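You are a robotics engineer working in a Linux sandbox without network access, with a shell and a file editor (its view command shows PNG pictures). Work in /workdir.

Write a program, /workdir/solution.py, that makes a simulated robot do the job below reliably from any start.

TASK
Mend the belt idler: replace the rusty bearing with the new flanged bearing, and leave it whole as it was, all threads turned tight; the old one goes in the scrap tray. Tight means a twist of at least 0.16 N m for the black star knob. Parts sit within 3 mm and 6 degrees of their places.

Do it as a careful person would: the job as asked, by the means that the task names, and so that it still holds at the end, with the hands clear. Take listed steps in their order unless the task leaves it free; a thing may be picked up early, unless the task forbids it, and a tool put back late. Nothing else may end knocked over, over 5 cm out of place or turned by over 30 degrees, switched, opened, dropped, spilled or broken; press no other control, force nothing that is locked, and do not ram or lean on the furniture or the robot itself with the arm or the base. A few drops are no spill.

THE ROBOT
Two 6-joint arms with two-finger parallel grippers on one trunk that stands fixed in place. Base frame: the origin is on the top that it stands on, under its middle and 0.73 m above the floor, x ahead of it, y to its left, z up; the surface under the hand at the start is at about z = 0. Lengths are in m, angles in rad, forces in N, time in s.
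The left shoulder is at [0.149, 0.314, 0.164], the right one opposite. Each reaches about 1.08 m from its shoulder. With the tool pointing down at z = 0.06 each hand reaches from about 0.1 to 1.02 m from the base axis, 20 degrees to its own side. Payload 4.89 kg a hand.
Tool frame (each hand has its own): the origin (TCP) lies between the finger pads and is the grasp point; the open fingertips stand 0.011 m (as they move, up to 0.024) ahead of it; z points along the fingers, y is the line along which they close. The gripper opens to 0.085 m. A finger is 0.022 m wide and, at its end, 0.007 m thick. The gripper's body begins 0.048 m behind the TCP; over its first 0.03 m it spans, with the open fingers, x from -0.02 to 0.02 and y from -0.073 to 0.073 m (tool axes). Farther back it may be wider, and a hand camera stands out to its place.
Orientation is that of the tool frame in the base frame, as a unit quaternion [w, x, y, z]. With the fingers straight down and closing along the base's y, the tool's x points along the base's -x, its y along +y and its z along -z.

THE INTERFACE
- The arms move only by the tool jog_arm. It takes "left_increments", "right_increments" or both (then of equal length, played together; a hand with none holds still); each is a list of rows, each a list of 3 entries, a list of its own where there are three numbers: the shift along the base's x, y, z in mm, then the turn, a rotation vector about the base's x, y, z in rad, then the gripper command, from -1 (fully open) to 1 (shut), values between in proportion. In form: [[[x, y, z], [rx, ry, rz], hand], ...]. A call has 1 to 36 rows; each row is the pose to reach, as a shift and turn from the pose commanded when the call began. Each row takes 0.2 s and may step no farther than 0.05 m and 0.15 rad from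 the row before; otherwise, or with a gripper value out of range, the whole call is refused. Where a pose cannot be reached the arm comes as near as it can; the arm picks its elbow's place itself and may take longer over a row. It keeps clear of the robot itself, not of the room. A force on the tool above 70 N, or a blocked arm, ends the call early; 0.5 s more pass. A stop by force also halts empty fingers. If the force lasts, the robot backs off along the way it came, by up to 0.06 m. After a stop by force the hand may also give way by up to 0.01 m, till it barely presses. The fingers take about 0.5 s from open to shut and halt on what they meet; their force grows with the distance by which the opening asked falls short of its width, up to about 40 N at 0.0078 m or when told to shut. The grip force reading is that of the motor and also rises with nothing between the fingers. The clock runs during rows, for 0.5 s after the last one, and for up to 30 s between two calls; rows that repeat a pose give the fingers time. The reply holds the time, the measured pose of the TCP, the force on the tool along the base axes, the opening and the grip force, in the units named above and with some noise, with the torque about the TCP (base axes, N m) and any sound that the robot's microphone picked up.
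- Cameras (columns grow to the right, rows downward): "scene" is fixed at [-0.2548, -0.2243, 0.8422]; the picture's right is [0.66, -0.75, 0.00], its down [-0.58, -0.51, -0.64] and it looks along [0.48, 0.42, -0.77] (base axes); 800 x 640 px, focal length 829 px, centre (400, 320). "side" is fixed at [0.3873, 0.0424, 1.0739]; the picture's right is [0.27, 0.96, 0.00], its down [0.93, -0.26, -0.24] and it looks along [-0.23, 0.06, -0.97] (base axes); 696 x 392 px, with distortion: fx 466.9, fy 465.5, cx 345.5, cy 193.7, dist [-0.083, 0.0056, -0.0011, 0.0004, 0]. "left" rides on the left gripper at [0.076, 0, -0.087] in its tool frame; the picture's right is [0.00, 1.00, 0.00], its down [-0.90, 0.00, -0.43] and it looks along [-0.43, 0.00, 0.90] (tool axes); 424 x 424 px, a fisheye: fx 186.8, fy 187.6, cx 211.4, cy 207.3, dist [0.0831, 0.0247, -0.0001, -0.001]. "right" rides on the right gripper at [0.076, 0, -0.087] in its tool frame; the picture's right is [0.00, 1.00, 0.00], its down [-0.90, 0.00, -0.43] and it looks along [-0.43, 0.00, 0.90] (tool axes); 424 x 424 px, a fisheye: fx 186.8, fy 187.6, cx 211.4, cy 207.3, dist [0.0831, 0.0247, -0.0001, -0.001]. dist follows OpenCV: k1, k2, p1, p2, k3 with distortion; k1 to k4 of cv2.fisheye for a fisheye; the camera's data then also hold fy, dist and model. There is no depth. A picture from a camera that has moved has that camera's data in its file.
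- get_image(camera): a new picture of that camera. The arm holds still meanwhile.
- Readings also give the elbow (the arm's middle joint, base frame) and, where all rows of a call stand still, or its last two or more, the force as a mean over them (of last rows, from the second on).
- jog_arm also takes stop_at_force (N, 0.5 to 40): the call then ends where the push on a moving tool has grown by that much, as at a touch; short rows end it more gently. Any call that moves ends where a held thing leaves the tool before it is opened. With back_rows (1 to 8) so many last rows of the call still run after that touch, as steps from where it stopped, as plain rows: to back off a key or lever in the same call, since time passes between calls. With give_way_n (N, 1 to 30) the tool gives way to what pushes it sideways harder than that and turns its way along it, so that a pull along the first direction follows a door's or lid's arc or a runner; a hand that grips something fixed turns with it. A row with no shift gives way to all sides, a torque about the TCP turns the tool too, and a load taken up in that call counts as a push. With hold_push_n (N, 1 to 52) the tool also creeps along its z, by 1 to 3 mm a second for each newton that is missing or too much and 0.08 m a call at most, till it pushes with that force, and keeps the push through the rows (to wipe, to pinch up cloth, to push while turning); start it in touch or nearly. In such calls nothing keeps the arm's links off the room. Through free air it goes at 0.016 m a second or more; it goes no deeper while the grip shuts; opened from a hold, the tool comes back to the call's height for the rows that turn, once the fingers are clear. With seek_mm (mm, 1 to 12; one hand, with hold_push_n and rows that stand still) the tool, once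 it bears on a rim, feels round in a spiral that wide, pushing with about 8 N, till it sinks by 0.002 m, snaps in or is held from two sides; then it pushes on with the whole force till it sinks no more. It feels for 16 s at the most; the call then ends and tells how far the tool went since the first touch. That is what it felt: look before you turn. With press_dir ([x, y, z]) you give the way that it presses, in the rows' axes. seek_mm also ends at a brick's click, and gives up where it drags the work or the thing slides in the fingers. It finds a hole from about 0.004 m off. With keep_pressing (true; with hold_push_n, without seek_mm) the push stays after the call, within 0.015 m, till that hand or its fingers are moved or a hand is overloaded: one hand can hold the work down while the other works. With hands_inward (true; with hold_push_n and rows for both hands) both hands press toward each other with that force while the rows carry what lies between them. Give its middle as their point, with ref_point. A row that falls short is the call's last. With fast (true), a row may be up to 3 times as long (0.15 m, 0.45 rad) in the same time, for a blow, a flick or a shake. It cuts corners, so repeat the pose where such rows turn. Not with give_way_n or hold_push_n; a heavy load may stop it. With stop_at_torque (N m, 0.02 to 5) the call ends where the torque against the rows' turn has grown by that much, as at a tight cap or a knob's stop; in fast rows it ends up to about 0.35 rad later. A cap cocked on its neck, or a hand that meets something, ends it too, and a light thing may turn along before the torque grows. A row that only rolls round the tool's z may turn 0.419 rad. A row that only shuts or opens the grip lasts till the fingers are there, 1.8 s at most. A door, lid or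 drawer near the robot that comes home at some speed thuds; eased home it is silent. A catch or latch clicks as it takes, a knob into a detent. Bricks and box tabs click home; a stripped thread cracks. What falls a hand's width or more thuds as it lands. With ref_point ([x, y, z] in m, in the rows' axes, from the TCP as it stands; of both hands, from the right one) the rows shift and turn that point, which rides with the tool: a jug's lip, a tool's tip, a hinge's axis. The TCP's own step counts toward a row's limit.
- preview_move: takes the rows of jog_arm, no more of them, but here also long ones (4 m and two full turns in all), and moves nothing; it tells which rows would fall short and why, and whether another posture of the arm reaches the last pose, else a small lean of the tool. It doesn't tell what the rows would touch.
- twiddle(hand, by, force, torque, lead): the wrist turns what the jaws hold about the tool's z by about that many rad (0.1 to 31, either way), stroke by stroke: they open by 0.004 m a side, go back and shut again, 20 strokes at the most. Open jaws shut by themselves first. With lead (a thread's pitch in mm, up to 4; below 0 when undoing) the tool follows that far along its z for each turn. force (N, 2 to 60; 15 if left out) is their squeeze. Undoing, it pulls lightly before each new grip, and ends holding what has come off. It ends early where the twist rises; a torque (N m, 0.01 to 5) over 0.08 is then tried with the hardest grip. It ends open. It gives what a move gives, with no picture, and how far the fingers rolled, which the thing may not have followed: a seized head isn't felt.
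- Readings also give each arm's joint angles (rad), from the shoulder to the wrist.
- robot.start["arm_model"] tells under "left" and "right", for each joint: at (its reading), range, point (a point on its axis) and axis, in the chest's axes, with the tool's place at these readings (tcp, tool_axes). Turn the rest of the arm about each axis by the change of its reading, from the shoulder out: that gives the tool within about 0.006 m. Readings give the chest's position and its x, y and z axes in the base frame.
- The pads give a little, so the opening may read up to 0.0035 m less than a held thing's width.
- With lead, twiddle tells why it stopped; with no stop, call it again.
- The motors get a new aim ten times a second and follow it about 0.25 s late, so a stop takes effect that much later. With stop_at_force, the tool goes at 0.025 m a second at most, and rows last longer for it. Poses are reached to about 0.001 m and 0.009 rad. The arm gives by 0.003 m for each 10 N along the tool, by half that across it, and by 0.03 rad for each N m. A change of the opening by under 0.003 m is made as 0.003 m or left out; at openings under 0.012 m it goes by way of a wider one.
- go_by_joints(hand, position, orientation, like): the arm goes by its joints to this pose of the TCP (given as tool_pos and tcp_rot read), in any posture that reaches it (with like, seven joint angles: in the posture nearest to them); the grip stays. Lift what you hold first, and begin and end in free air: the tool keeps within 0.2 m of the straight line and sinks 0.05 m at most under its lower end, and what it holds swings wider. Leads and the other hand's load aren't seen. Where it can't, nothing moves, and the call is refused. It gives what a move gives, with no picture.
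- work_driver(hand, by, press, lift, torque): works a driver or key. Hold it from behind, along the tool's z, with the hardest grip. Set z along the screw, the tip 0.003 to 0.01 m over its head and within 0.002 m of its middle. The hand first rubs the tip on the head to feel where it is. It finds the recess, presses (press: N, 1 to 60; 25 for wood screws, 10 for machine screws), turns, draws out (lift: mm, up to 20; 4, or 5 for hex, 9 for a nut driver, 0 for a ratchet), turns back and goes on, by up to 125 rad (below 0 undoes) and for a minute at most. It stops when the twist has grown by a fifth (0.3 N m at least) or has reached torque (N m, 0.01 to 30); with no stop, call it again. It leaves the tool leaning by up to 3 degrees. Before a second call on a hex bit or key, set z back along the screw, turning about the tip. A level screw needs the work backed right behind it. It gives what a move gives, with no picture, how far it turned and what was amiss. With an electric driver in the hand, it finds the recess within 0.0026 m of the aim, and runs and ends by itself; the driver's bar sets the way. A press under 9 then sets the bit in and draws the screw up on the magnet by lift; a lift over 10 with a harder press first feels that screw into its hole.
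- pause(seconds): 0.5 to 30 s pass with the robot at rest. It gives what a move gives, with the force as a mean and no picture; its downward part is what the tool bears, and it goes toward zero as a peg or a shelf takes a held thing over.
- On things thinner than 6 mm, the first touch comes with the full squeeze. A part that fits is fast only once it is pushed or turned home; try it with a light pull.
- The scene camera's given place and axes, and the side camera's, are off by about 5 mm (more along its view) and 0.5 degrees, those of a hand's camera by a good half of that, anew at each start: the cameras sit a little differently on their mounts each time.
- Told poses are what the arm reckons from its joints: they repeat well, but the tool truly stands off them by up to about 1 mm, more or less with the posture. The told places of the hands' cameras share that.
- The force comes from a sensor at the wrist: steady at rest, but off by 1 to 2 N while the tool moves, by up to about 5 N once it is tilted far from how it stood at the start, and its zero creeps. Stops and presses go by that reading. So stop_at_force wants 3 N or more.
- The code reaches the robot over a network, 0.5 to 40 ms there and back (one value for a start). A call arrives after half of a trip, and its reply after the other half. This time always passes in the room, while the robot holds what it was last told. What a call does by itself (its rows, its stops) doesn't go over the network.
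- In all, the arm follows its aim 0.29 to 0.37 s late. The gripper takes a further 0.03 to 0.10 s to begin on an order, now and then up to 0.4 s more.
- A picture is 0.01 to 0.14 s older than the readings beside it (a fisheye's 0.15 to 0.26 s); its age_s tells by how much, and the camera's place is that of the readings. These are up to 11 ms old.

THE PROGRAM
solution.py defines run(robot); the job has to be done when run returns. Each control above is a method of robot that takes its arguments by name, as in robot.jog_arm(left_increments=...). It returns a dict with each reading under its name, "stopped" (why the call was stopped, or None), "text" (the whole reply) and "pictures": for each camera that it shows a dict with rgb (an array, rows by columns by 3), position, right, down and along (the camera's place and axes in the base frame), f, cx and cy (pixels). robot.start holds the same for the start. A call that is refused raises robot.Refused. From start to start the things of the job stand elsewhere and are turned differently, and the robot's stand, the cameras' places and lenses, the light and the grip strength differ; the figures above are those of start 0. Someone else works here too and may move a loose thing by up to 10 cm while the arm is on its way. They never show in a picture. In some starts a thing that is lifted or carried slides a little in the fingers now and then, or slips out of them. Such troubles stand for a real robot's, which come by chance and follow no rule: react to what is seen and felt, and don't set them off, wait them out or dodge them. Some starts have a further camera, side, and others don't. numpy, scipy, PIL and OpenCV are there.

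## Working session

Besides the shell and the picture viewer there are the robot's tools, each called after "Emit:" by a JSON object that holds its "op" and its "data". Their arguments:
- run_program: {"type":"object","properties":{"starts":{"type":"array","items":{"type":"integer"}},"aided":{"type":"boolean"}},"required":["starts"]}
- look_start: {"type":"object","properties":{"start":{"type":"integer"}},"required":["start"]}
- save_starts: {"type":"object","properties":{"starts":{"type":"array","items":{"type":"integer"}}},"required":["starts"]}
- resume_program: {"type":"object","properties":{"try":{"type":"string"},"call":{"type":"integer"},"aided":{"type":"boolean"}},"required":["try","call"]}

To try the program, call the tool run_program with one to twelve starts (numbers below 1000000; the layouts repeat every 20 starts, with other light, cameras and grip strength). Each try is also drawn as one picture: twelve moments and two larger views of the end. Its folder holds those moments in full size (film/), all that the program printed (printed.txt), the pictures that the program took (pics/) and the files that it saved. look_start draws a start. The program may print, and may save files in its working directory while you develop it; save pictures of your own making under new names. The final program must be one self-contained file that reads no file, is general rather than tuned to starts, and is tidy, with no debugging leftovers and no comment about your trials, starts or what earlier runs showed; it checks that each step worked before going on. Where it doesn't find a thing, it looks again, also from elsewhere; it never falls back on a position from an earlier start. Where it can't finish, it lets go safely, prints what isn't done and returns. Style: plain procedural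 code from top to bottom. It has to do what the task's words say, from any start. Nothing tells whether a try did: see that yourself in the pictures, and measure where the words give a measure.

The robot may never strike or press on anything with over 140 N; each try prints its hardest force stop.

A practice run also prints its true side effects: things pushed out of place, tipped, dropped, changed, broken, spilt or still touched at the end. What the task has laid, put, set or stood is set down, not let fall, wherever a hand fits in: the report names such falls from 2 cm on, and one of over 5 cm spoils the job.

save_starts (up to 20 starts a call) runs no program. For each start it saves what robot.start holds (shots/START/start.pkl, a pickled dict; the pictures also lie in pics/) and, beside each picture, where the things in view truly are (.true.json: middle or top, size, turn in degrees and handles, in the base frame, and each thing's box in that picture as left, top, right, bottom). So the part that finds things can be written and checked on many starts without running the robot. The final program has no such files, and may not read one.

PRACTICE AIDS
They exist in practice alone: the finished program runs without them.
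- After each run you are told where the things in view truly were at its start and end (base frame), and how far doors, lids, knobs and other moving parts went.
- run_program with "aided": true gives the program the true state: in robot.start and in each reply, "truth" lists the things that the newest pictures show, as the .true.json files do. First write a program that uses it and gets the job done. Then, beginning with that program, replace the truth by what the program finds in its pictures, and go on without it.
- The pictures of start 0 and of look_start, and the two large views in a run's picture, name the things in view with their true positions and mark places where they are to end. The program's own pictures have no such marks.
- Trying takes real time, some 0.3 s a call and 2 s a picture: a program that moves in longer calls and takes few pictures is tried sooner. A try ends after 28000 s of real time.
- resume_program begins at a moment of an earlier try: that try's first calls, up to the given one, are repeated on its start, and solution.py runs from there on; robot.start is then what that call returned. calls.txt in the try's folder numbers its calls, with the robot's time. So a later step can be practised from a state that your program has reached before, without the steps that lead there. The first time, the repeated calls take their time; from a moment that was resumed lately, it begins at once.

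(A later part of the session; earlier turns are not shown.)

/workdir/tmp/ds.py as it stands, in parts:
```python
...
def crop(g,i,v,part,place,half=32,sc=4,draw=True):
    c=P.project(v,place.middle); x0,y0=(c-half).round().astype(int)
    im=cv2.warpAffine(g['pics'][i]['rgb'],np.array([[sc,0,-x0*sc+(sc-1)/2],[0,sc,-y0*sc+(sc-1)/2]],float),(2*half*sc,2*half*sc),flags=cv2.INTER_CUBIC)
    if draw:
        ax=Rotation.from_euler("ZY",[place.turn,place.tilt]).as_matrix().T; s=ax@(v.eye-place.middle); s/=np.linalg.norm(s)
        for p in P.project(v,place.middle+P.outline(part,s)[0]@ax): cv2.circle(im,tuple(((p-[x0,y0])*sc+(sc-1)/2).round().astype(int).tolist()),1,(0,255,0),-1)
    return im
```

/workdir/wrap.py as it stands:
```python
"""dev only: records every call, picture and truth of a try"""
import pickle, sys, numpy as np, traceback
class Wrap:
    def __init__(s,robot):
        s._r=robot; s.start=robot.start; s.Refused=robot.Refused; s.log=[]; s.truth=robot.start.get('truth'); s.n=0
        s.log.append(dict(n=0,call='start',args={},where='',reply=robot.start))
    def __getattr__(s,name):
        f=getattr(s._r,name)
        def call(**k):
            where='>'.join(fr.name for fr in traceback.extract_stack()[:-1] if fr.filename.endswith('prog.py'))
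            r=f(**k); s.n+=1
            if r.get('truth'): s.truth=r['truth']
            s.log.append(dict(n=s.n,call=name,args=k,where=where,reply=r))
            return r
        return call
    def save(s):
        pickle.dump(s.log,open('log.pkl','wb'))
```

```bash
cd /workdir && sed -n 760,1177p final.py
```

```text
def look_at_axle(cell):
    """A view of the axle from just over its tip."""
    poses = [np.array([*cell.axle.middle[:2], 0.175, yaw, 0.0]) for yaw in (hand_pose(cell)[3], *YAWS)]
    index = choose(cell, poses, JAWS, [IDLER.name])
    if index is None:
        raise GiveUp("the axle cannot be reached")
    travel(cell, poses[index])
    return look(cell)


# ---------------------------------------------------------------- taking hold of a part

def make_hold(offset, lean, width, turn=0.0, tilt=0.0, exact=False):
    """How the hand holds a part at yaw 0: the TCP's offset from its middle, the hand's lean, the gap,
    the part's turn and tilt; exact if that is known well enough to thread the part on the axle."""
    return SimpleNamespace(offset=np.array(offset), lean=lean, width=width, turn=turn, tilt=tilt, exact=exact)


def pose_on(hold, middle, yaw):
    """The hand pose in which a part that is held so has its middle there."""
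    return np.array([*(middle + Rotation.from_euler("Z", yaw).apply(hold.offset)), yaw, hold.lean])


def choose_pose(cell, part, hold, middle, yaws=YAWS):
    """The best hand pose for a part that is held so with its middle there, or None."""
    poses = [pose_on(hold, middle, yaw) for yaw in yaws]
    skip = [part.name, IDLER.name] if on_axle(cell, middle) else [part.name]
    index = choose(cell, poses, hold.width + PLAY, skip)
    return None if index is None else poses[index]


def yaws_for(part, place):
    """The yaws at which the fingers lie flat on a part that stands on one of its faces."""
    if not part.lobes:
        return YAWS
    return [yaw for yaw in place.turn + PI / 6 + np.arange(-4, 6) * PI / 3 if YAWS[0] < yaw < YAWS[-1]]


def approach_standing(cell, part):
    """Come over an upright part and sight it; give the pose and hold for its usual grip, or None."""
    threaded = on_axle(cell, cell.places[part.name].middle)
    hold = make_hold([0.004 * part.lean / LEAN, 0, part.hold], part.lean, part.width, exact=not threaded)
    for _ in range(4):
        place = cell.places[part.name]
        pose = choose_pose(cell, part, hold, place.middle, yaws_for(part, place))
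        if pose is None:
            return None
        travel(cell, at_height(pose, TRAVEL if distance(pose, hand_pose(cell)) > 0.015 else hand_pose(cell)[2]))
        set_jaws(cell, part.span + PLAY * (1.5 if threaded else 1))
        travel(cell, at_height(pose, max(pose[2] + 0.04, 0.16 * threaded)))
        seen = fit_upright(look(cell), part, place.middle, 0.002 if threaded else 0.012)
        if threaded:
            seen.middle = place.middle
        elif seen.score < 0.3:
            lose(cell, part, place.middle, "is not where it was")
        cell.places[part.name] = seen
        askew = abs((seen.turn - pose[3]) % (PI / 3) - PI / 6) if part.lobes else 0.0
        if distance(seen.middle, place.middle) < 0.004 and askew < 0.1:
            return pose_on(hold, seen.middle, pose[3]), hold
    lose(cell, part, place.middle, "does not stay in one place")


def ways_to_grip(part, place):
    """The grips on a part as it lies: the pose, the gap, a swing of the lean that rights it, and a merit."""
    waist = place.middle + Rotation.from_euler("ZY", [place.turn, place.tilt]).apply(part.waist * UP)
    floor = place.middle[2] - rest_height(part, place.tilt)
    flat = not 0 < place.tilt < PI
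    needed = 0.0 if part is RUSTY else min(place.tilt, PI / 2)
    for yaw in YAWS if flat else (place.turn + 2.4) % (PI / 2) - 2.4 + np.arange(4) * PI / 2:
        along = 1 if flat else round(np.cos(yaw - place.turn))
        if along == 0 and abs(place.tilt - PI / 2) > 0.15:
            continue
        width = part.width if along else part.height
        swings = {0.0, -along * needed, along * needed if flat or len(part.solids) == 1 else 0.0}
        for lean, aside, swing in product((-0.5, -0.25, 0.0, 0.3, 0.6, 1.05), (0.0, -0.006, 0.006), swings):
            pose = np.array([*(waist if along else place.middle) + aside * level(yaw), yaw, lean])
            pose[:3] -= attitude(pose).apply((finger_reach(width) - 0.008) * UP)
            pose[2] = max(pose[2], floor + 0.0025 + finger_reach(width) * np.cos(lean) + 0.011 * abs(np.sin(lean)))
            if -0.55 < lean + swing < 1.1:
                yield pose, width, swing, 0.03 + abs(swing) - 0.01 * abs(lean) - 2 * abs(aside)


def best_grip(cell, part, place):
    """The pose, gap and swing of the best grip that there is room for, or None."""
    poses, widths, swings, merits = zip(*ways_to_grip(part, place))
    index = choose(cell, poses, np.add(widths, PLAY), [part.name], np.array(merits))
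    return None if index is None else (poses[index], widths[index], swings[index])


def drag_free(cell, part, place):
    """Press on a hemmed-in part with the shut fingertips and drag it towards where there is more room;
    tell whether that could be done."""
    top = place.middle + rest_height(part, PI - place.tilt) * UP
    poses = [np.array([*top, yaw, lean]) for yaw in YAWS for lean in (0.0, 0.3, -0.3, 0.6)]
    for pose in poses:
        pose[:3] -= attitude(pose).apply(finger_reach(0.0) * UP)
        pose[2] += 0.011 * abs(np.sin(pose[4])) + 0.004
    index = choose(cell, poses, 0.0, [part.name], 0.01 - 0.01 * abs(np.array(poses)[:, 4]))
    if index is None:
        return False
    ways = [np.outer(np.linspace(0, 0.035, 24), level(turn)) for turn in np.arange(12) * PI / 6]
    way = max(ways, key=lambda way: clearance(cell, place.middle * [1, 1, 0.5] + way, [part.name]).sum())
    travel(cell, at_height(poses[index], TRAVEL))
    set_jaws(cell, 0.0)
    travel(cell, poses[index])
    feel_to(cell, at_height(poses[index], poses[index][2] - 0.012), step=0.002, force=3)
    push(cell, 4, way, np.zeros(len(way)))
    return True


def approach_lying(cell, part):
    """Come over a part that lies badly; give a grip pose and the hold that will set it down better."""
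    place = cell.places[part.name]
    grip = best_grip(cell, part, place)
    if grip is None:
        if place.score > 0.27 and drag_free(cell, part, place):
            lose(cell, part, hand_pose(cell), "had to be dragged free")
        cell.ruled_out.append(place.middle)
        lose(cell, part, cell.last_seen, "is not seen within reach")
    pose, width, swing = grip
    travel(cell, at_height(pose, TRAVEL))
    set_jaws(cell, width + PLAY + part.span - part.width)
    travel(cell, at_height(pose, pose[2] + 0.04))
    axis = Rotation.from_euler("ZY", [place.turn, place.tilt]).apply(UP)
    offset, (x, y, _) = Rotation.from_euler("zy", [-pose[3], swing]).apply([pose[:3] - place.middle, axis])
    return pose, make_hold(offset, pose[4] + swing, width, np.arctan2(y, x), place.tilt - abs(swing))


def lose(cell, part, point, how):
    """Note that a part's place is no longer known, and where it last was."""
    cell.places.pop(part.name, None)
    cell.hold, cell.last_seen = None, np.array([point[0], point[1], 0.0])
    raise Setback(f"the {part.name} {how}")


def check_hold(cell, part):
    """Make sure that the held part is still between the fingers, and as it was gripped."""
    gap = cell.reading["right_finger_gap"]
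    if gap < 0.74 * cell.hold.width:
        set_jaws(cell, cell.hold.width + PLAY)
        lose(cell, part, hand_pose(cell), "has slipped out of the fingers")
    if gap < cell.hold.width - 0.004:
        cell.hold.exact = False


def unscrew_knob(cell):
    """Turn the knob until it is off its thread and in the fingers."""
    for _ in range(7):
        cell.reading = cell.robot.twiddle(hand="right", by=-31, force=30, lead=-PITCH)
        if "come off" in (cell.reading["stopped"] or ""):
            return
    set_jaws(cell, KNOB.span + PLAY)
    lose(cell, KNOB, cell.axle.middle, "has not come off in the fingers")


def eased(cell, z):
    """The hand's pose at another height, shifted a little the way that the axle pushes it."""
    pose = at_height(hand_pose(cell), z)
    pose[:2] += np.clip(0.0001 * np.array(cell.reading["right_contact_force"][:2]), -0.0006, 0.0006)
    return pose


def draw_off(cell, part):
    """Draw the held part up off the axle, easing it sideways wherever it binds."""
    for _ in range(8):
        free = feel_to(cell, eased(cell, AXLE_TIP + 0.008 + part.height / 2 + cell.hold.offset[2]), force=10)
        check_hold(cell, part)
        if free:
            return
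    let_go(cell, part)
    lose(cell, part, cell.axle.middle, "binds on the axle")


def take(cell, part):
    """Grip a part, wherever it is and however it lies, and lift it clear."""
    if part.name not in cell.places:
        cell.places[part.name] = search(cell, part)
    place = cell.places[part.name]
    threaded = on_axle(cell, place.middle)
    standing = threaded or place.tilt == 0 and not may_be_propped(cell, part, place)
    pose, hold = standing and approach_standing(cell, part) or approach_lying(cell, part)
    if not feel_to(cell, pose):
        if hand_pose(cell)[2] > pose[2] + 0.005:
            cell.tried.append(pose)
            lose(cell, part, place.middle, "is not free to be gripped")
        move(cell, at_height(pose, hand_pose(cell)[2] + 0.002))
    set_jaws(cell, 0.0)
    gap = cell.reading["right_finger_gap"]
    if not -0.004 < gap - hold.width < 0.007:
        if gap > 0.74 * hold.width:
            cell.tried.append(pose)
        elif cell.places[part.name].score < 0.3:
            cell.ruled_out.append(place.middle)
        set_jaws(cell, hold.width + PLAY)
        lose(cell, part, place.middle, "is not between the fingers")
    del cell.places[part.name]
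    cell.hold, cell.ruled_out, cell.tried = hold, [], []
    if threaded:
        if part is KNOB:
            unscrew_knob(cell)
        draw_off(cell, part)
    move(cell, at_height(hand_pose(cell), TRAVEL), 0.015)
    check_hold(cell, part)


# ---------------------------------------------------------------- setting a part down

def let_go(cell, part):
    """Open the fingers and rise to where the part can be seen."""
    set_jaws(cell, cell.hold.width + PLAY + part.span - part.width)
    cell.hold = None
    pose = hand_pose(cell)
    move(cell, at_height(pose, max(pose[2] + 0.04, 0.175 * on_axle(cell, pose))), 0.015)


def set_down(cell, part, pose, middle):
    """Lower the held part until it rests with its middle there, let it go and see how it lies."""
    hold = cell.hold
    travel(cell, at_height(pose, pose[2] + 0.02))
    touched = not feel_to(cell, at_height(pose, pose[2] - 0.012), step=0.002, force=4)
    check_hold(cell, part)
    if not touched or "out of reach" in cell.reading["text"]:
        raise Setback(f"the {part.name} does not come to rest")
    let_go(cell, part)
    cell.last_seen = middle
    view = look(cell)
    place = fit_upright(view, part, middle, 0.012)
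    if hold.tilt != 0 or hold.lean != part.lean or place.score < 0.35:
        move(cell, at_height(pose, LOW))
        set_jaws(cell, JAWS)
        place = inspect(cell, part, middle, [view]) or search(cell, part)
    cell.places[part.name] = place


def yaws_to_lay(cell, part, middle):
    """The yaws at which to lay the held part there: if on its side, so that the next grip can right it."""
    yaws = []
    for yaw in YAWS[::2] if 0 < cell.hold.tilt < PI else ():
        grip = best_grip(cell, part, make_place(middle, cell.hold.turn + yaw, cell.hold.tilt))
        if grip and grip[2]:
            yaws.append(yaw)
    return yaws or YAWS


def put_aside(cell, part):
    """Set the held part down on the table near the idler, where there is room round it."""
    spots = TABLE[::10, ::10].reshape(-1, 3)
    gaps = np.minimum.reduce([clearance(cell, spots), -tray_margin(cell, spots),
                              0.28 - abs(distance(spots, SHOULDER) - 0.54), spots[:, 0] - 0.08, spots[:, 1] + 0.46,
                              *(distance(spots, at) - radius - 0.08 for at, radius in ROBOT_FEET),
                              *(distance(spots, pose) - 0.03 for pose in cell.tried)])
    wanted = 0.06 if cell.hold.lean == part.lean and cell.hold.tilt == 0 else 0.09
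    merits = np.minimum(gaps - part.span / 2, wanted) - 0.06 * distance(spots, cell.axle.middle)
    for _ in range(10):
        middle = spots[merits.argmax()] + rest_height(part, cell.hold.tilt) * UP
        pose = choose_pose(cell, part, cell.hold, middle, yaws_to_lay(cell, part, middle))
        if pose is not None:
            cell.tried.append(pose)
            set_down(cell, part, pose, middle)
            cell.tried = []
            return
        merits[distance(spots, middle) < 0.06] = -1
    raise GiveUp(f"there is no room for the {part.name}")


def find_tray_again(cell):
    """Find the tray after it has been moved."""
    tray = find_tray(views_of(cell, cell.tray.middle, [-PI / 2, PI / 2], [0.28]) or [look(cell)])
    for shift in SURVEY_SHIFTS:
        if tray.score > 0.5:
            return tray
        tray = find_tray(survey(cell, shift))
    raise GiveUp("the tray cannot be found")


def put_in_tray(cell, part):
    """Set the held part down in the tray, which is sighted anew on the way down."""
    middle = cell.tray.middle + (TRAY_FLOOR + rest_height(part, cell.hold.tilt)) * UP
    pose = choose_pose(cell, part, cell.hold, middle)
    if pose is None:
        raise GiveUp("the tray cannot be reached")
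    travel(cell, at_height(pose, 0.09))
    tray = find_tray([look(cell)])
    if tray.score < 0.3 or distance(tray.middle, middle) > 0.015:
        cell.tray = find_tray_again(cell)
        raise Setback("the tray is not where it was")
    set_down(cell, part, pose, middle)
    tray = find_tray([look(cell)])
    if tray.score < 0.3 or distance(tray.middle, middle) > 0.015:
        cell.tray = find_tray_again(cell)
    if tray_margin(cell, cell.places[part.name].middle) < 0.015:
        raise Setback(f"the {part.name} is not in the tray")


# ---------------------------------------------------------------- putting a part on the axle

def over_axle(cell, part, yaws):
    """Bring the held part over the axle's tip; give the hand pose in which it will be seated."""
    pose = choose_pose(cell, part, cell.hold, seat_of(cell, part), yaws)
    if pose is None:
        raise GiveUp("the axle cannot be reached")
    travel(cell, at_height(pose, AXLE_TIP + 0.018 + part.height / 2 + part.hold))
    check_hold(cell, part)
    return pose


def check_seat(cell, part, slack):
    """Let go of a part on the axle and see that it sits no more than slack over its seat."""
    felt = hand_pose(cell)[2] - part.hold - part.seat
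    let_go(cell, part)
    place = fit_on_axle(look_at_axle(cell), part, cell.axle.middle)
    seen = place.middle[2] - part.seat if place.score > 0.2 else felt
    if min(seen, felt) > slack:
        lose(cell, part, cell.axle.middle, "does not sit on its seat")
    cell.places[part.name] = make_place(seat_of(cell, part))


def slide_on(cell, part):
    """Slide the held part down the axle to its seat, twisting it wherever it catches."""
    pose = over_axle(cell, part, YAWS)
    target, caught = at_height(pose, pose[2] - 0.004), []
    while len(caught) < 6:
        feel_to(cell, target)
        check_hold(cell, part)
        caught.append(hand_pose(cell)[2] - pose[2])
        if caught[-1] < 0.0015 or len(caught) > 2 and caught[-3] - caught[-1] < 0.001:
            break
        phase = np.arange(1, 25) * PI / 6
        circle = 0.0012 * len(caught[-2:]) * np.sin(phase / 4)[:, None] * level(phase)
        push(cell, 6, circle, 0.25 * np.sin(phase / 2))
        target = eased(cell, target[2])
    if caught[-1] > 0.02:
        draw_off(cell, part)
        cell.hold.exact = False
        raise Setback(f"the {part.name} does not go on the axle")
    check_seat(cell, part, 0.003)


def screw_on(cell, part):
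    """Start the knob on its thread, run it down and tighten it."""
    pose = over_axle(cell, part, [PI / 2, PI / 4, 3 * PI / 4])
    for attempt in range(3):
        feel_to(cell, pose, step=0.002, force=4)
        check_hold(cell, part)
        phase = np.arange(1, 13) * PI / 6
        push(cell, 4, 0.001 * attempt * np.sin(phase / 2)[:, None] * level(2 * phase), -0.38 * phase)
        started = hand_pose(cell)
        caught = not feel_to(cell, at_height(started, started[2] + 0.005), step=0.001, force=5)
        check_hold(cell, part)
        if caught:
            break
        travel(cell, at_height(pose, started[2] + 0.012))
    else:
        cell.hold.exact = False
        raise Setback("the knob does not find its thread")
    move(cell, started)
    for _ in range(7):
        cell.reading = cell.robot.twiddle(hand="right", by=31, force=30, lead=PITCH, torque=TIGHT)
        if "torque asked" in (cell.reading["stopped"] or ""):
            return check_seat(cell, part, 0.0015)
    let_go(cell, part)
    lose(cell, part, cell.axle.middle, "does not get tight")


# ---------------------------------------------------------------- the job

def bring(cell, part, put):
    """Take a part and put it in its place, going on from where things are after each setback."""
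    for _ in range(14):
        try:
            if cell.hold is None:
                take(cell, part)
            check_hold(cell, part)
            if cell.hold.exact or put in (put_aside, put_in_tray):
                return put(cell, part)
            put_aside(cell, part)
        except Setback as setback:
            print(f"Setback: {setback}; trying again.")
    raise GiveUp(f"the {part.name} cannot be brought to its place")


def withdraw(cell, part):
    """Set down whatever is held, and take the hand up and away from the work."""
    try:
        if cell.hold is not None:
            check_hold(cell, part)
            put_aside(cell, part)
    except (GiveUp, Setback, cell.robot.Refused):
        if cell.hold is not None:
            feel_to(cell, at_height(hand_pose(cell), 0.01), force=4)
            let_go(cell, part)
    move(cell, at_height(hand_pose(cell), max(hand_pose(cell)[2], 0.25)))


def run(robot):
    cell = SimpleNamespace(robot=robot, reading=robot.start, grip=-1.0, white=None, mount=np.zeros(6),
                           axle=None, tray=None, leaflet=None, places={}, hold=None, last_seen=np.zeros(3),
                           ruled_out=[], tried=[])
    steps = [(part, put_aside, f"take off the {part.name}") for part in STRIP[:-1]]
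    steps += [(RUSTY, put_in_tray, "put the rusty bearing in the scrap tray")]
    steps += [(part, slide_on, f"fit the {part.name}") for part in BUILD[:-1]]
    steps += [(KNOB, screw_on, "screw the star knob tight")]
    part = None
    try:
        park_left_arm(cell)
        move(cell, at_height(hand_pose(cell), 0.36))
        find_things(cell)
        measure_axle(cell)
        while steps:
            part, put, _ = steps[0]
            bring(cell, part, put)
            steps.pop(0)
        print("The idler is mended, and the rusty bearing is in the scrap tray.")
    except (GiveUp, Setback, robot.Refused) as trouble:
        print(f"Not finished: {trouble}. Still to do: {'; '.join(words for _, _, words in steps)}.")
    withdraw(cell, part)
```

```bash
cd /workdir && python - <<'E'
import ast,re,collections
src=open('final.py').read()
t=ast.parse(src)
names=collections.Counter(n.id for n in ast.walk(t) if isinstance(n,ast.Name) and isinstance(n.ctx,ast.Load))
for n in t.body:
    if isinstance(n,(ast.FunctionDef,ast.ClassDef)) and names[n.name]==0: print('unused',n.name)
    if isinstance(n,ast.Assign):
        for x in n.targets:
            if isinstance(x,ast.Name) and names[x.id]==0: print('unused',x.id)
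for f in t.body:
    if isinstance(f,ast.FunctionDef):
        st={n.id for n in ast.walk(f) if isinstance(n,ast.Name) and isinstance(n.ctx,ast.Store)}|{a.arg for a in f.args.args}
        ld={n.id for n in ast.walk(f) if isinstance(n,ast.Name) and isinstance(n.ctx,ast.Load)}
        u=st-ld-{'_'}
        if u: print(f.name,u)
E
awk 'length>120' final.py; grep -n -i "dev\|truth\|open(\|pickle" final.py | head; cp final.py solution.py
```

```text
389:        feet = feet[is_open(cell, feet + 0.012 * UP)]
450:def is_open(cell, points):
```

Emit:
{"op": "run_program", "data": {"starts": [200,201,202,203,204,205,206,207,208,209,210,211]}}

```text
start 200: the program ran to its end; ended at 911 s after 329 calls; force stops 0; side effects: none; picture: runs/026_start200/film.png
truly, at the start (base frame, m): flanged bearing middle [0.112, 0.167, 0.01], turned 8.0 degrees; idler drum middle [0.235, 0.115, 0.073], turned -90.0 degrees; flanged bearing middle [0.235, 0.115, 0.098], turned -90.0 degrees; thrust collar middle [0.235, 0.115, 0.114], turned -90.0 degrees; black star knob middle [0.235, 0.115, 0.132], turned -90.0 degrees; rusty bearing middle [0.235, 0.115, 0.048], turned -90.0 degrees; scrap tray top [0.159, -0.082, 0.004], turned 158.0 degrees; idler leaflet middle [0.541, 0.063, 0.133], turned -100.0 degrees
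truly, at the end (base frame, m): flanged bearing middle [0.235, 0.115, 0.048], turned 1.0 degrees; idler drum middle [0.235, 0.115, 0.073], turned -126.0 degrees; flanged bearing middle [0.235, 0.115, 0.098], turned -96.0 degrees; thrust collar middle [0.235, 0.115, 0.114], turned -89.0 degrees; black star knob middle [0.235, 0.115, 0.132], turned 14.0 degrees; rusty bearing middle [0.157, -0.085, 0.014], turned -120.0 degrees; scrap tray top [0.159, -0.082, 0.004], turned 158.0 degrees; scrap tray middle [0.159, -0.082, 0.015], turned 158.0 degrees; idler leaflet middle [0.541, 0.063, 0.133], turned -100.0 degrees
Setback: the star knob is not where it was; trying again.
The idler is mended, and the rusty bearing is in the scrap tray.

start 201: the program ran to its end; ended at 839 s after 290 calls; force stops 0; side effects: none; picture: runs/026_start201/film.png
truly, at the start (base frame, m): flanged bearing middle [0.188, -0.117, 0.01], turned 76.0 degrees; idler drum middle [0.185, 0.015, 0.073], turned -90.0 degrees; flanged bearing middle [0.185, 0.015, 0.098], turned -90.0 degrees; thrust collar middle [0.185, 0.015, 0.114], turned -90.0 degrees; black star knob middle [0.185, 0.015, 0.132], turned -90.0 degrees; scrap tray top [0.353, -0.188, 0.004], turned -122.0 degrees; idler leaflet middle [0.49, 0.145, 0.133], turned -89.0 degrees; scrap tray middle [0.353, -0.188, 0.015], turned -122.0 degrees
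truly, at the end (base frame, m): flanged bearing middle [0.185, 0.015, 0.048], turned 57.0 degrees; idler drum middle [0.185, 0.015, 0.073], turned -120.0 degrees; flanged bearing middle [0.185, 0.015, 0.098], turned -91.0 degrees; thrust collar middle [0.185, 0.015, 0.114], turned -91.0 degrees; black star knob middle [0.185, 0.015, 0.132], turned 13.0 degrees; rusty bearing middle [0.354, -0.192, 0.014], turned -120.0 degrees; scrap tray top [0.353, -0.188, 0.004], turned -122.0 degrees; scrap tray middle [0.353, -0.188, 0.015], turned -122.0 degrees; idler leaflet middle [0.49, 0.145, 0.133], turned -89.0 degrees
The idler is mended, and the rusty bearing is in the scrap tray.

start 202: the program ran to its end; ended at 1189 s after 499 calls; force stops 0; side effects: none; picture: runs/026_start202/film.png
truly, at the start (base frame, m): flanged bearing middle [0.317, 0.059, 0.01], turned 16.0 degrees; idler drum middle [0.235, 0.115, 0.073], turned -90.0 degrees; flanged bearing middle [0.235, 0.115, 0.098], turned -90.0 degrees; thrust collar middle [0.235, 0.115, 0.114], turned -90.0 degrees; black star knob middle [0.235, 0.115, 0.132], turned -90.0 degrees; scrap tray top [0.282, -0.143, 0.004], turned 11.0 degrees; idler leaflet middle [0.584, 0.078, 0.133], turned -88.0 degrees
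truly, at the end (base frame, m): flanged bearing middle [0.235, 0.115, 0.048], turned 0.0 degrees; idler drum middle [0.235, 0.115, 0.073], turned -90.0 degrees; flanged bearing middle [0.235, 0.115, 0.098], turned -90.0 degrees; thrust collar middle [0.235, 0.115, 0.114], turned -176.0 degrees; black star knob middle [0.235, 0.115, 0.132], turned 44.0 degrees; rusty bearing middle [0.284, -0.145, 0.014], turned -91.0 degrees; scrap tray top [0.282, -0.143, 0.004], turned 11.0 degrees; scrap tray middle [0.282, -0.143, 0.015], turned 11.0 degrees; idler leaflet middle [0.584, 0.078, 0.133], turned -88.0 degrees
Setback: the hand was held up on its way; trying again.
Setback: the drum has slipped out of the fingers; trying again.
Setback: the rusty bearing has slipped out of the fingers; trying again.
Setback: the hand was held up on its way; trying again.
Setback: the thrust collar has slipped out of the fingers; trying again.
The idler is mended, and the rusty bearing is in the scrap tray.

start 203: the program ran to its end; ended at 954 s after 337 calls; force stops 0; side effects: none; picture: runs/026_start203/film.png
truly, at the start (base frame, m): flanged bearing middle [0.322, -0.016, 0.01], turned 101.0 degrees; idler drum middle [0.285, 0.065, 0.073], turned -90.0 degrees; flanged bearing middle [0.285, 0.065, 0.098], turned -90.0 degrees; thrust collar middle [0.285, 0.065, 0.114], turned -90.0 degrees; black star knob middle [0.285, 0.065, 0.132], turned -90.0 degrees; rusty bearing middle [0.285, 0.065, 0.048], turned -90.0 degrees; scrap tray top [0.295, -0.244, 0.004], turned -109.0 degrees; idler leaflet middle [0.595, 0.012, 0.133], turned -100.0 degrees; carton leaflet middle [0.886, 0.235, 0.133], turned 90.0 degrees; scrap tray middle [0.295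, -0.244, 0.015], turned -109.0 degrees
truly, at the end (base frame, m): flanged bearing middle [0.285, 0.065, 0.048], turned 115.0 degrees; idler drum middle [0.285, 0.065, 0.073], turned -90.0 degrees; flanged bearing middle [0.285, 0.065, 0.098], turned -90.0 degrees; thrust collar middle [0.285, 0.065, 0.114], turned -90.0 degrees; black star knob middle [0.285, 0.065, 0.132], turned 168.0 degrees; rusty bearing middle [0.296, -0.245, 0.014], turned -119.0 degrees; scrap tray top [0.295, -0.244, 0.004], turned -109.0 degrees; idler leaflet middle [0.595, 0.012, 0.133], turned -100.0 degrees; scrap tray middle [0.295, -0.244, 0.015], turned -109.0 degrees
Setback: the new bearing has slipped out of the fingers; trying again.
The idler is mended, and the rusty bearing is in the scrap tray.

start 204: the program ran to its end; ended at 891 s after 323 calls; force stops 0; side effects: none; picture: runs/026_start204/film.png
truly, at the start (base frame, m): flanged bearing middle [0.224, 0.248, 0.01], turned -19.0 degrees; idler drum middle [0.135, 0.115, 0.073], turned -90.0 degrees; flanged bearing middle [0.135, 0.115, 0.098], turned -90.0 degrees; thrust collar middle [0.135, 0.115, 0.114], turned -90.0 degrees; black star knob middle [0.135, 0.115, 0.132], turned -90.0 degrees; rusty bearing middle [0.135, 0.115, 0.048], turned -90.0 degrees; scrap tray top [0.177, -0.113, 0.004], turned -66.0 degrees; idler leaflet middle [0.443, 0.165, 0.133], turned -90.0 degrees
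truly, at the end (base frame, m): flanged bearing middle [0.135, 0.115, 0.048], turned -17.0 degrees; idler drum middle [0.135, 0.115, 0.073], turned -135.0 degrees; flanged bearing middle [0.135, 0.115, 0.098], turned -105.0 degrees; thrust collar middle [0.135, 0.115, 0.114], turned -90.0 degrees; black star knob middle [0.135, 0.115, 0.132], turned 14.0 degrees; rusty bearing middle [0.173, -0.114, 0.014], turned 180.0 degrees; scrap tray top [0.177, -0.113, 0.004], turned -66.0 degrees; scrap tray middle [0.177, -0.113, 0.015], turned -66.0 degrees; idler leaflet middle [0.443, 0.165, 0.133], turned -90.0 degrees
Setback: the star knob is not where it was; trying again.
The idler is mended, and the rusty bearing is in the scrap tray.

start 205: the program ran to its end; ended at 852 s after 290 calls; force stops 0; side effects: none; picture: runs/026_start205/film.png
truly, at the start (base frame, m): flanged bearing middle [0.256, -0.023, 0.01], turned -19.0 degrees; idler drum middle [0.235, 0.115, 0.073], turned -90.0 degrees; flanged bearing middle [0.235, 0.115, 0.098], turned -90.0 degrees; thrust collar middle [0.235, 0.115, 0.114], turned -90.0 degrees; black star knob middle [0.235, 0.115, 0.132], turned -90.0 degrees; rusty bearing middle [0.235, 0.115, 0.048], turned -90.0 degrees; scrap tray top [0.237, -0.191, 0.004], turned 167.0 degrees; carton leaflet middle [0.836, 0.285, 0.133], turned 90.0 degrees; idler leaflet middle [0.474, 0.157, 0.133], turned -73.0 degrees
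truly, at the end (base frame, m): flanged bearing middle [0.235, 0.115, 0.048], turned -44.0 degrees; idler drum middle [0.235, 0.115, 0.073], turned -111.0 degrees; flanged bearing middle [0.235, 0.115, 0.098], turned -105.0 degrees; thrust collar middle [0.235, 0.115, 0.114], turned -91.0 degrees; black star knob middle [0.235, 0.115, 0.132], turned 45.0 degrees; rusty bearing middle [0.242, -0.195, 0.014], turned -150.0 degrees; scrap tray top [0.237, -0.191, 0.004], turned 167.0 degrees; idler leaflet middle [0.474, 0.157, 0.133], turned -73.0 degrees; scrap tray middle [0.237, -0.191, 0.015], turned 167.0 degrees
The idler is mended, and the rusty bearing is in the scrap tray.

start 206: the program ran to its end; ended at 852 s after 286 calls; force stops 0; side effects: none; picture: runs/026_start206/film.png
truly, at the start (base frame, m): flanged bearing middle [0.293, -0.066, 0.01], turned -62.0 degrees; idler drum middle [0.285, 0.065, 0.073], turned -90.0 degrees; flanged bearing middle [0.285, 0.065, 0.098], turned -90.0 degrees; thrust collar middle [0.285, 0.065, 0.114], turned -90.0 degrees; black star knob middle [0.285, 0.065, 0.132], turned -90.0 degrees; scrap tray top [0.158, -0.08, 0.004], turned 167.0 degrees; idler leaflet middle [0.582, 0.097, 0.133], turned -106.0 degrees
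truly, at the end (base frame, m): flanged bearing middle [0.285, 0.065, 0.048], turned -48.0 degrees; idler drum middle [0.285, 0.065, 0.073], turned -81.0 degrees; flanged bearing middle [0.285, 0.065, 0.098], turned -108.0 degrees; thrust collar middle [0.285, 0.065, 0.114], turned -90.0 degrees; black star knob middle [0.285, 0.065, 0.132], turned 104.0 degrees; rusty bearing middle [0.154, -0.083, 0.014], turned 165.0 degrees; scrap tray top [0.158, -0.08, 0.004], turned 167.0 degrees; scrap tray middle [0.158, -0.08, 0.015], turned 167.0 degrees; idler leaflet middle [0.582, 0.097, 0.133], turned -106.0 degrees
The idler is mended, and the rusty bearing is in the scrap tray.

start 207: the program ran to its end; ended at 832 s after 280 calls; force stops 0; side effects: none; picture: runs/026_start207/film.png
truly, at the start (base frame, m): flanged bearing middle [0.182, -0.067, 0.01], turned 128.0 degrees; idler drum middle [0.235, 0.115, 0.073], turned -90.0 degrees; flanged bearing middle [0.235, 0.115, 0.098], turned -90.0 degrees; thrust collar middle [0.235, 0.115, 0.114], turned -90.0 degrees; black star knob middle [0.235, 0.115, 0.132], turned -90.0 degrees; rusty bearing middle [0.235, 0.115, 0.048], turned -90.0 degrees; scrap tray top [0.279, -0.197, 0.004], turned -95.0 degrees; idler leaflet middle [0.494, 0.248, 0.133], turned -103.0 degrees; carton leaflet middle [0.836, 0.285, 0.133], turned 90.0 degrees; scrap tray middle [0.279, -0.197, 0.015], turned -95.0 degrees
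truly, at the end (base frame, m): flanged bearing middle [0.235, 0.115, 0.048], turned 127.0 degrees; idler drum middle [0.235, 0.115, 0.073], turned -90.0 degrees; flanged bearing middle [0.235, 0.115, 0.098], turned -90.0 degrees; thrust collar middle [0.235, 0.115, 0.114], turned -135.0 degrees; black star knob middle [0.235, 0.115, 0.132], turned 44.0 degrees; rusty bearing middle [0.278, -0.2, 0.014], turned -120.0 degrees; scrap tray top [0.279, -0.197, 0.004], turned -95.0 degrees; idler leaflet middle [0.494, 0.248, 0.133], turned -103.0 degrees; scrap tray middle [0.279, -0.197, 0.015], turned -95.0 degrees
The idler is mended, and the rusty bearing is in the scrap tray.

start 208: the program ran to its end; ended at 818 s after 279 calls; force stops 0; side effects: none; picture: runs/026_start208/film.png
truly, at the start (base frame, m): flanged bearing middle [0.329, 0.008, 0.01], turned -84.0 degrees; idler drum middle [0.235, 0.115, 0.073], turned -90.0 degrees; flanged bearing middle [0.235, 0.115, 0.098], turned -90.0 degrees; thrust collar middle [0.235, 0.115, 0.114], turned -90.0 degrees; black star knob middle [0.235, 0.115, 0.132], turned -90.0 degrees; rusty bearing middle [0.235, 0.115, 0.048], turned -90.0 degrees; scrap tray top [0.388, -0.209, 0.004], turned -114.0 degrees; idler leaflet middle [0.572, 0.251, 0.133], turned -82.0 degrees; scrap tray middle [0.388, -0.209, 0.015], turned -114.0 degrees; carton leaflet middle [0.836, 0.285, 0.133], turned 90.0 degrees
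truly, at the end (base frame, m): flanged bearing middle [0.235, 0.115, 0.048], turned -84.0 degrees; idler drum middle [0.235, 0.115, 0.073], turned -90.0 degrees; flanged bearing middle [0.235, 0.115, 0.098], turned -90.0 degrees; thrust collar middle [0.235, 0.115, 0.114], turned -90.0 degrees; black star knob middle [0.235, 0.115, 0.132], turned 29.0 degrees; rusty bearing middle [0.385, -0.21, 0.014], turned -150.0 degrees; scrap tray top [0.388, -0.209, 0.004], turned -114.0 degrees; idler leaflet middle [0.572, 0.251, 0.133], turned -82.0 degrees; scrap tray middle [0.388, -0.209, 0.015], turned -114.0 degrees
The idler is mended, and the rusty bearing is in the scrap tray.

start 209: the program ran to its end; ended at 871 s after 293 calls; force stops 0; side effects: none; picture: runs/026_start209/film.png
truly, at the start (base frame, m): flanged bearing middle [0.132, 0.165, 0.01], turned -144.0 degrees; idler drum middle [0.235, 0.115, 0.073], turned -90.0 degrees; flanged bearing middle [0.235, 0.115, 0.098], turned -90.0 degrees; thrust collar middle [0.235, 0.115, 0.114], turned -90.0 degrees; black star knob middle [0.235, 0.115, 0.132], turned -90.0 degrees; rusty bearing middle [0.235, 0.115, 0.048], turned -90.0 degrees; scrap tray top [0.321, -0.246, 0.004], turned -109.0 degrees; idler leaflet middle [0.515, 0.175, 0.133], turned -99.0 degrees
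truly, at the end (base frame, m): flanged bearing middle [0.235, 0.115, 0.048], turned -163.0 degrees; idler drum middle [0.235, 0.115, 0.073], turned -110.0 degrees; flanged bearing middle [0.235, 0.115, 0.098], turned -136.0 degrees; thrust collar middle [0.235, 0.115, 0.114], turned -90.0 degrees; black star knob middle [0.235, 0.115, 0.132], turned -30.0 degrees; rusty bearing middle [0.32, -0.252, 0.014], turned -90.0 degrees; scrap tray top [0.321, -0.246, 0.004], turned -109.0 degrees; idler leaflet middle [0.515, 0.175, 0.133], turned -99.0 degrees; scrap tray middle [0.321, -0.246, 0.015], turned -109.0 degrees
The idler is mended, and the rusty bearing is in the scrap tray.

start 210: the program ran to its end; ended at 944 s after 344 calls; force stops 0; side effects: none; picture: runs/026_start210/film.png
truly, at the start (base frame, m): flanged bearing middle [0.317, 0.138, 0.01], turned 127.0 degrees; idler drum middle [0.185, 0.065, 0.073], turned -90.0 degrees; flanged bearing middle [0.185, 0.065, 0.098], turned -90.0 degrees; thrust collar middle [0.185, 0.065, 0.114], turned -90.0 degrees; black star knob middle [0.185, 0.065, 0.132], turned -90.0 degrees; rusty bearing middle [0.185, 0.065, 0.048], turned -90.0 degrees; scrap tray top [0.219, -0.121, 0.004], turned -56.0 degrees; idler leaflet middle [0.487, 0.018, 0.133], turned -92.0 degrees
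truly, at the end (base frame, m): flanged bearing middle [0.185, 0.065, 0.048], turned 104.0 degrees; idler drum middle [0.185, 0.065, 0.073], turned -112.0 degrees; flanged bearing middle [0.185, 0.065, 0.098], turned -166.0 degrees; thrust collar middle [0.185, 0.065, 0.114], turned -90.0 degrees; black star knob middle [0.185, 0.065, 0.132], turned 44.0 degrees; rusty bearing middle [0.217, -0.125, 0.014], turned -121.0 degrees; scrap tray top [0.219, -0.121, 0.004], turned -56.0 degrees; scrap tray middle [0.219, -0.121, 0.015], turned -56.0 degrees; idler leaflet middle [0.487, 0.018, 0.133], turned -92.0 degrees
Setback: the drum has slipped out of the fingers; trying again.
Setback: the drum is not where it was; trying again.
The idler is mended, and the rusty bearing is in the scrap tray.

start 211: the program ran to its end; ended at 847 s after 282 calls; force stops 0; side effects: none; picture: runs/026_start211/film.png
truly, at the start (base frame, m): flanged bearing middle [0.369, 0.04, 0.01], turned -19.0 degrees; idler drum middle [0.285, 0.065, 0.073], turned -90.0 degrees; flanged bearing middle [0.285, 0.065, 0.098], turned -90.0 degrees; thrust collar middle [0.285, 0.065, 0.114], turned -90.0 degrees; black star knob middle [0.285, 0.065, 0.132], turned -90.0 degrees; scrap tray top [0.17, -0.104, 0.004], turned -77.0 degrees; idler leaflet middle [0.594, 0.04, 0.133], turned -93.0 degrees
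truly, at the end (base frame, m): flanged bearing middle [0.285, 0.065, 0.048], turned -30.0 degrees; idler drum middle [0.285, 0.065, 0.073], turned -90.0 degrees; flanged bearing middle [0.285, 0.065, 0.098], turned -120.0 degrees; thrust collar middle [0.285, 0.065, 0.114], turned -90.0 degrees; black star knob middle [0.285, 0.065, 0.132], turned 45.0 degrees; rusty bearing middle [0.168, -0.108, 0.014], turned -90.0 degrees; scrap tray top [0.17, -0.104, 0.004], turned -77.0 degrees; scrap tray middle [0.17, -0.104, 0.015], turned -77.0 degrees; idler leaflet middle [0.594, 0.04, 0.133], turned -93.0 degrees
The idler is mended, and the rusty bearing is in the scrap tray.
```

View /workdir/runs/026_start202/film.png

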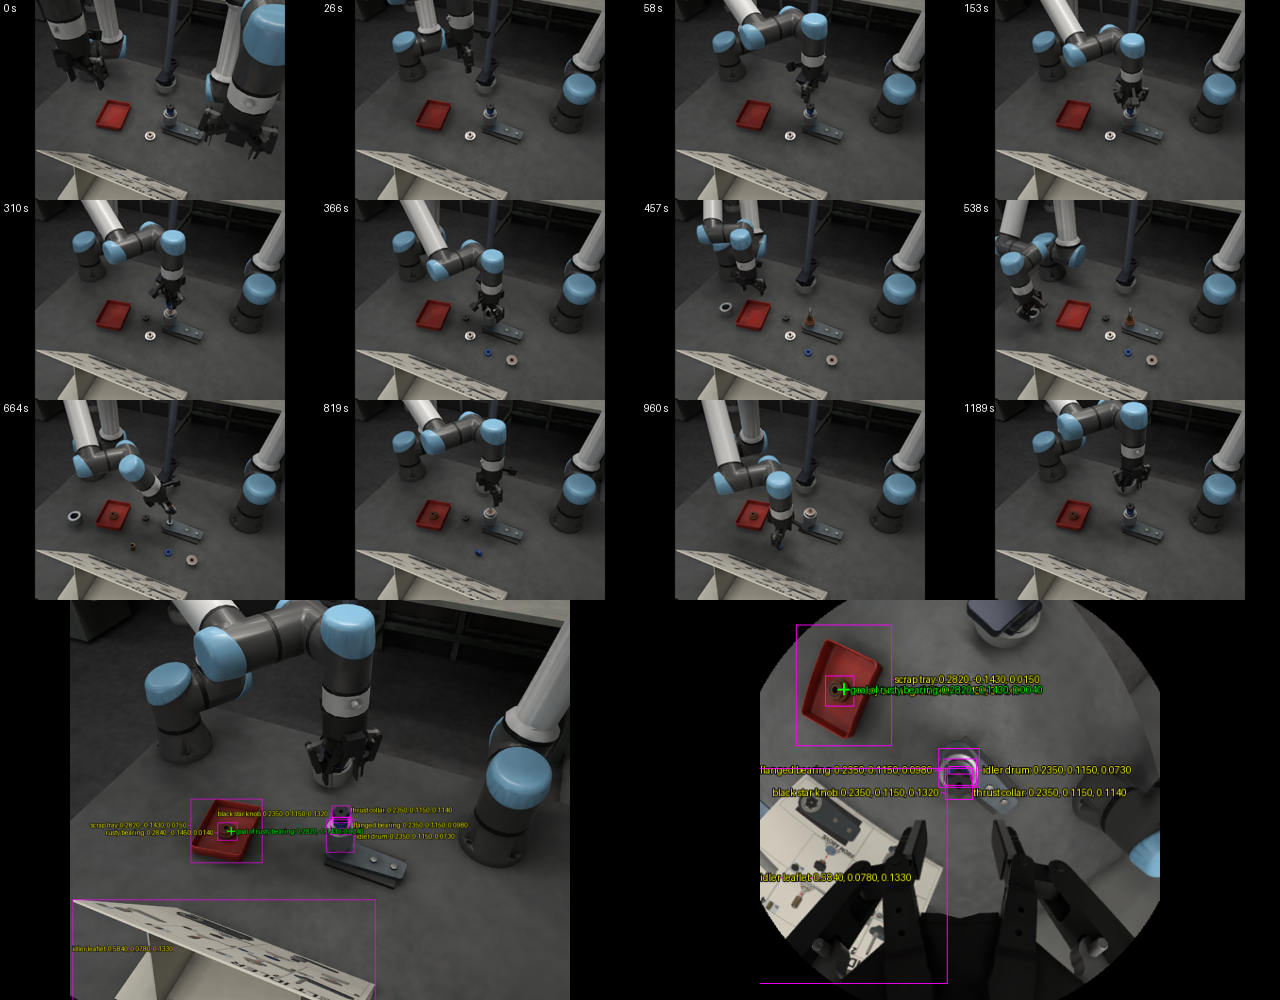

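```bash
cd /workdir/runs/026_start202 && ls; cat printed.txt; head -5 calls.txt; grep -n -i "stop\|left the\|slip" calls.txt | cut -c1-220 | head -80
```

```text
calls.txt
film
film.png
pics
printed.txt
solution.py
Setback: the hand was held up on its way; trying again.
Setback: the drum has slipped out of the fingers; trying again.
Setback: the rusty bearing has slipped out of the fingers; trying again.
Setback: the hand was held up on its way; trying again.
Setback: the thrust collar has slipped out of the fingers; trying again.
The idler is mended, and the rusty bearing is in the scrap tray.
1 5.7 s jog_arm
2 11.3 s jog_arm
3 12.7 s jog_arm
4 15.0 s jog_arm
5 15.0 s get_image
```

```bash
cd /workdir && ls runs/026_start200/film runs/026_start200/pics | head -80; python - <<'E'
from PIL import Image
import glob
ims=[]
for s in range(200,212):
    im=Image.open(f'runs/026_start{s}/film.png').crop((70,600,570,1000)).resize((400,320))
    ims.append(im)
W=Image.new('RGB',(1600,960))
for i,im in enumerate(ims): W.paste(im,(400*(i%4),320*(i//4)))
W.save('tmp/ends026.png')
E
```

```text
runs/026_start200/film:
00_0s.png
01_19s.png
02_51s.png
03_70s.png
04_220s.png
05_313s.png
06_393s.png
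07_465s.png
08_543s.png
09_638s.png
10_748s.png
11_911s.png

runs/026_start200/pics:
000_left.json
000_left.png
000_right.json
000_right.png
000_scene.json
000_scene.png
000_side.json
000_side.png
007_right.json
007_right.png
011_right.json
011_right.png
016_right.json
016_right.png
021_right.json
021_right.png
026_right.json
026_right.png
031_right.json
031_right.png
036_right.json
036_right.png
039_right.json
039_right.png
044_right.json
044_right.png
050_right.json
050_right.png
069_right.json
069_right.png
076_right.json
076_right.png
089_right.json
089_right.png
097_right.json
097_right.png
110_right.json
110_right.png
117_right.json
117_right.png
131_right.json
131_right.png
139_right.json
139_right.png
152_right.json
152_right.png
159_right.json
159_right.png
169_right.json
169_right.png
175_right.json
175_right.png
176_right.json
176_right.png
183_right.json
183_right.png
200_right.json
200_right.png
208_right.json
208_right.png
222_right.json
222_right.png
231_right.json
231_right.png
245_right.json
```

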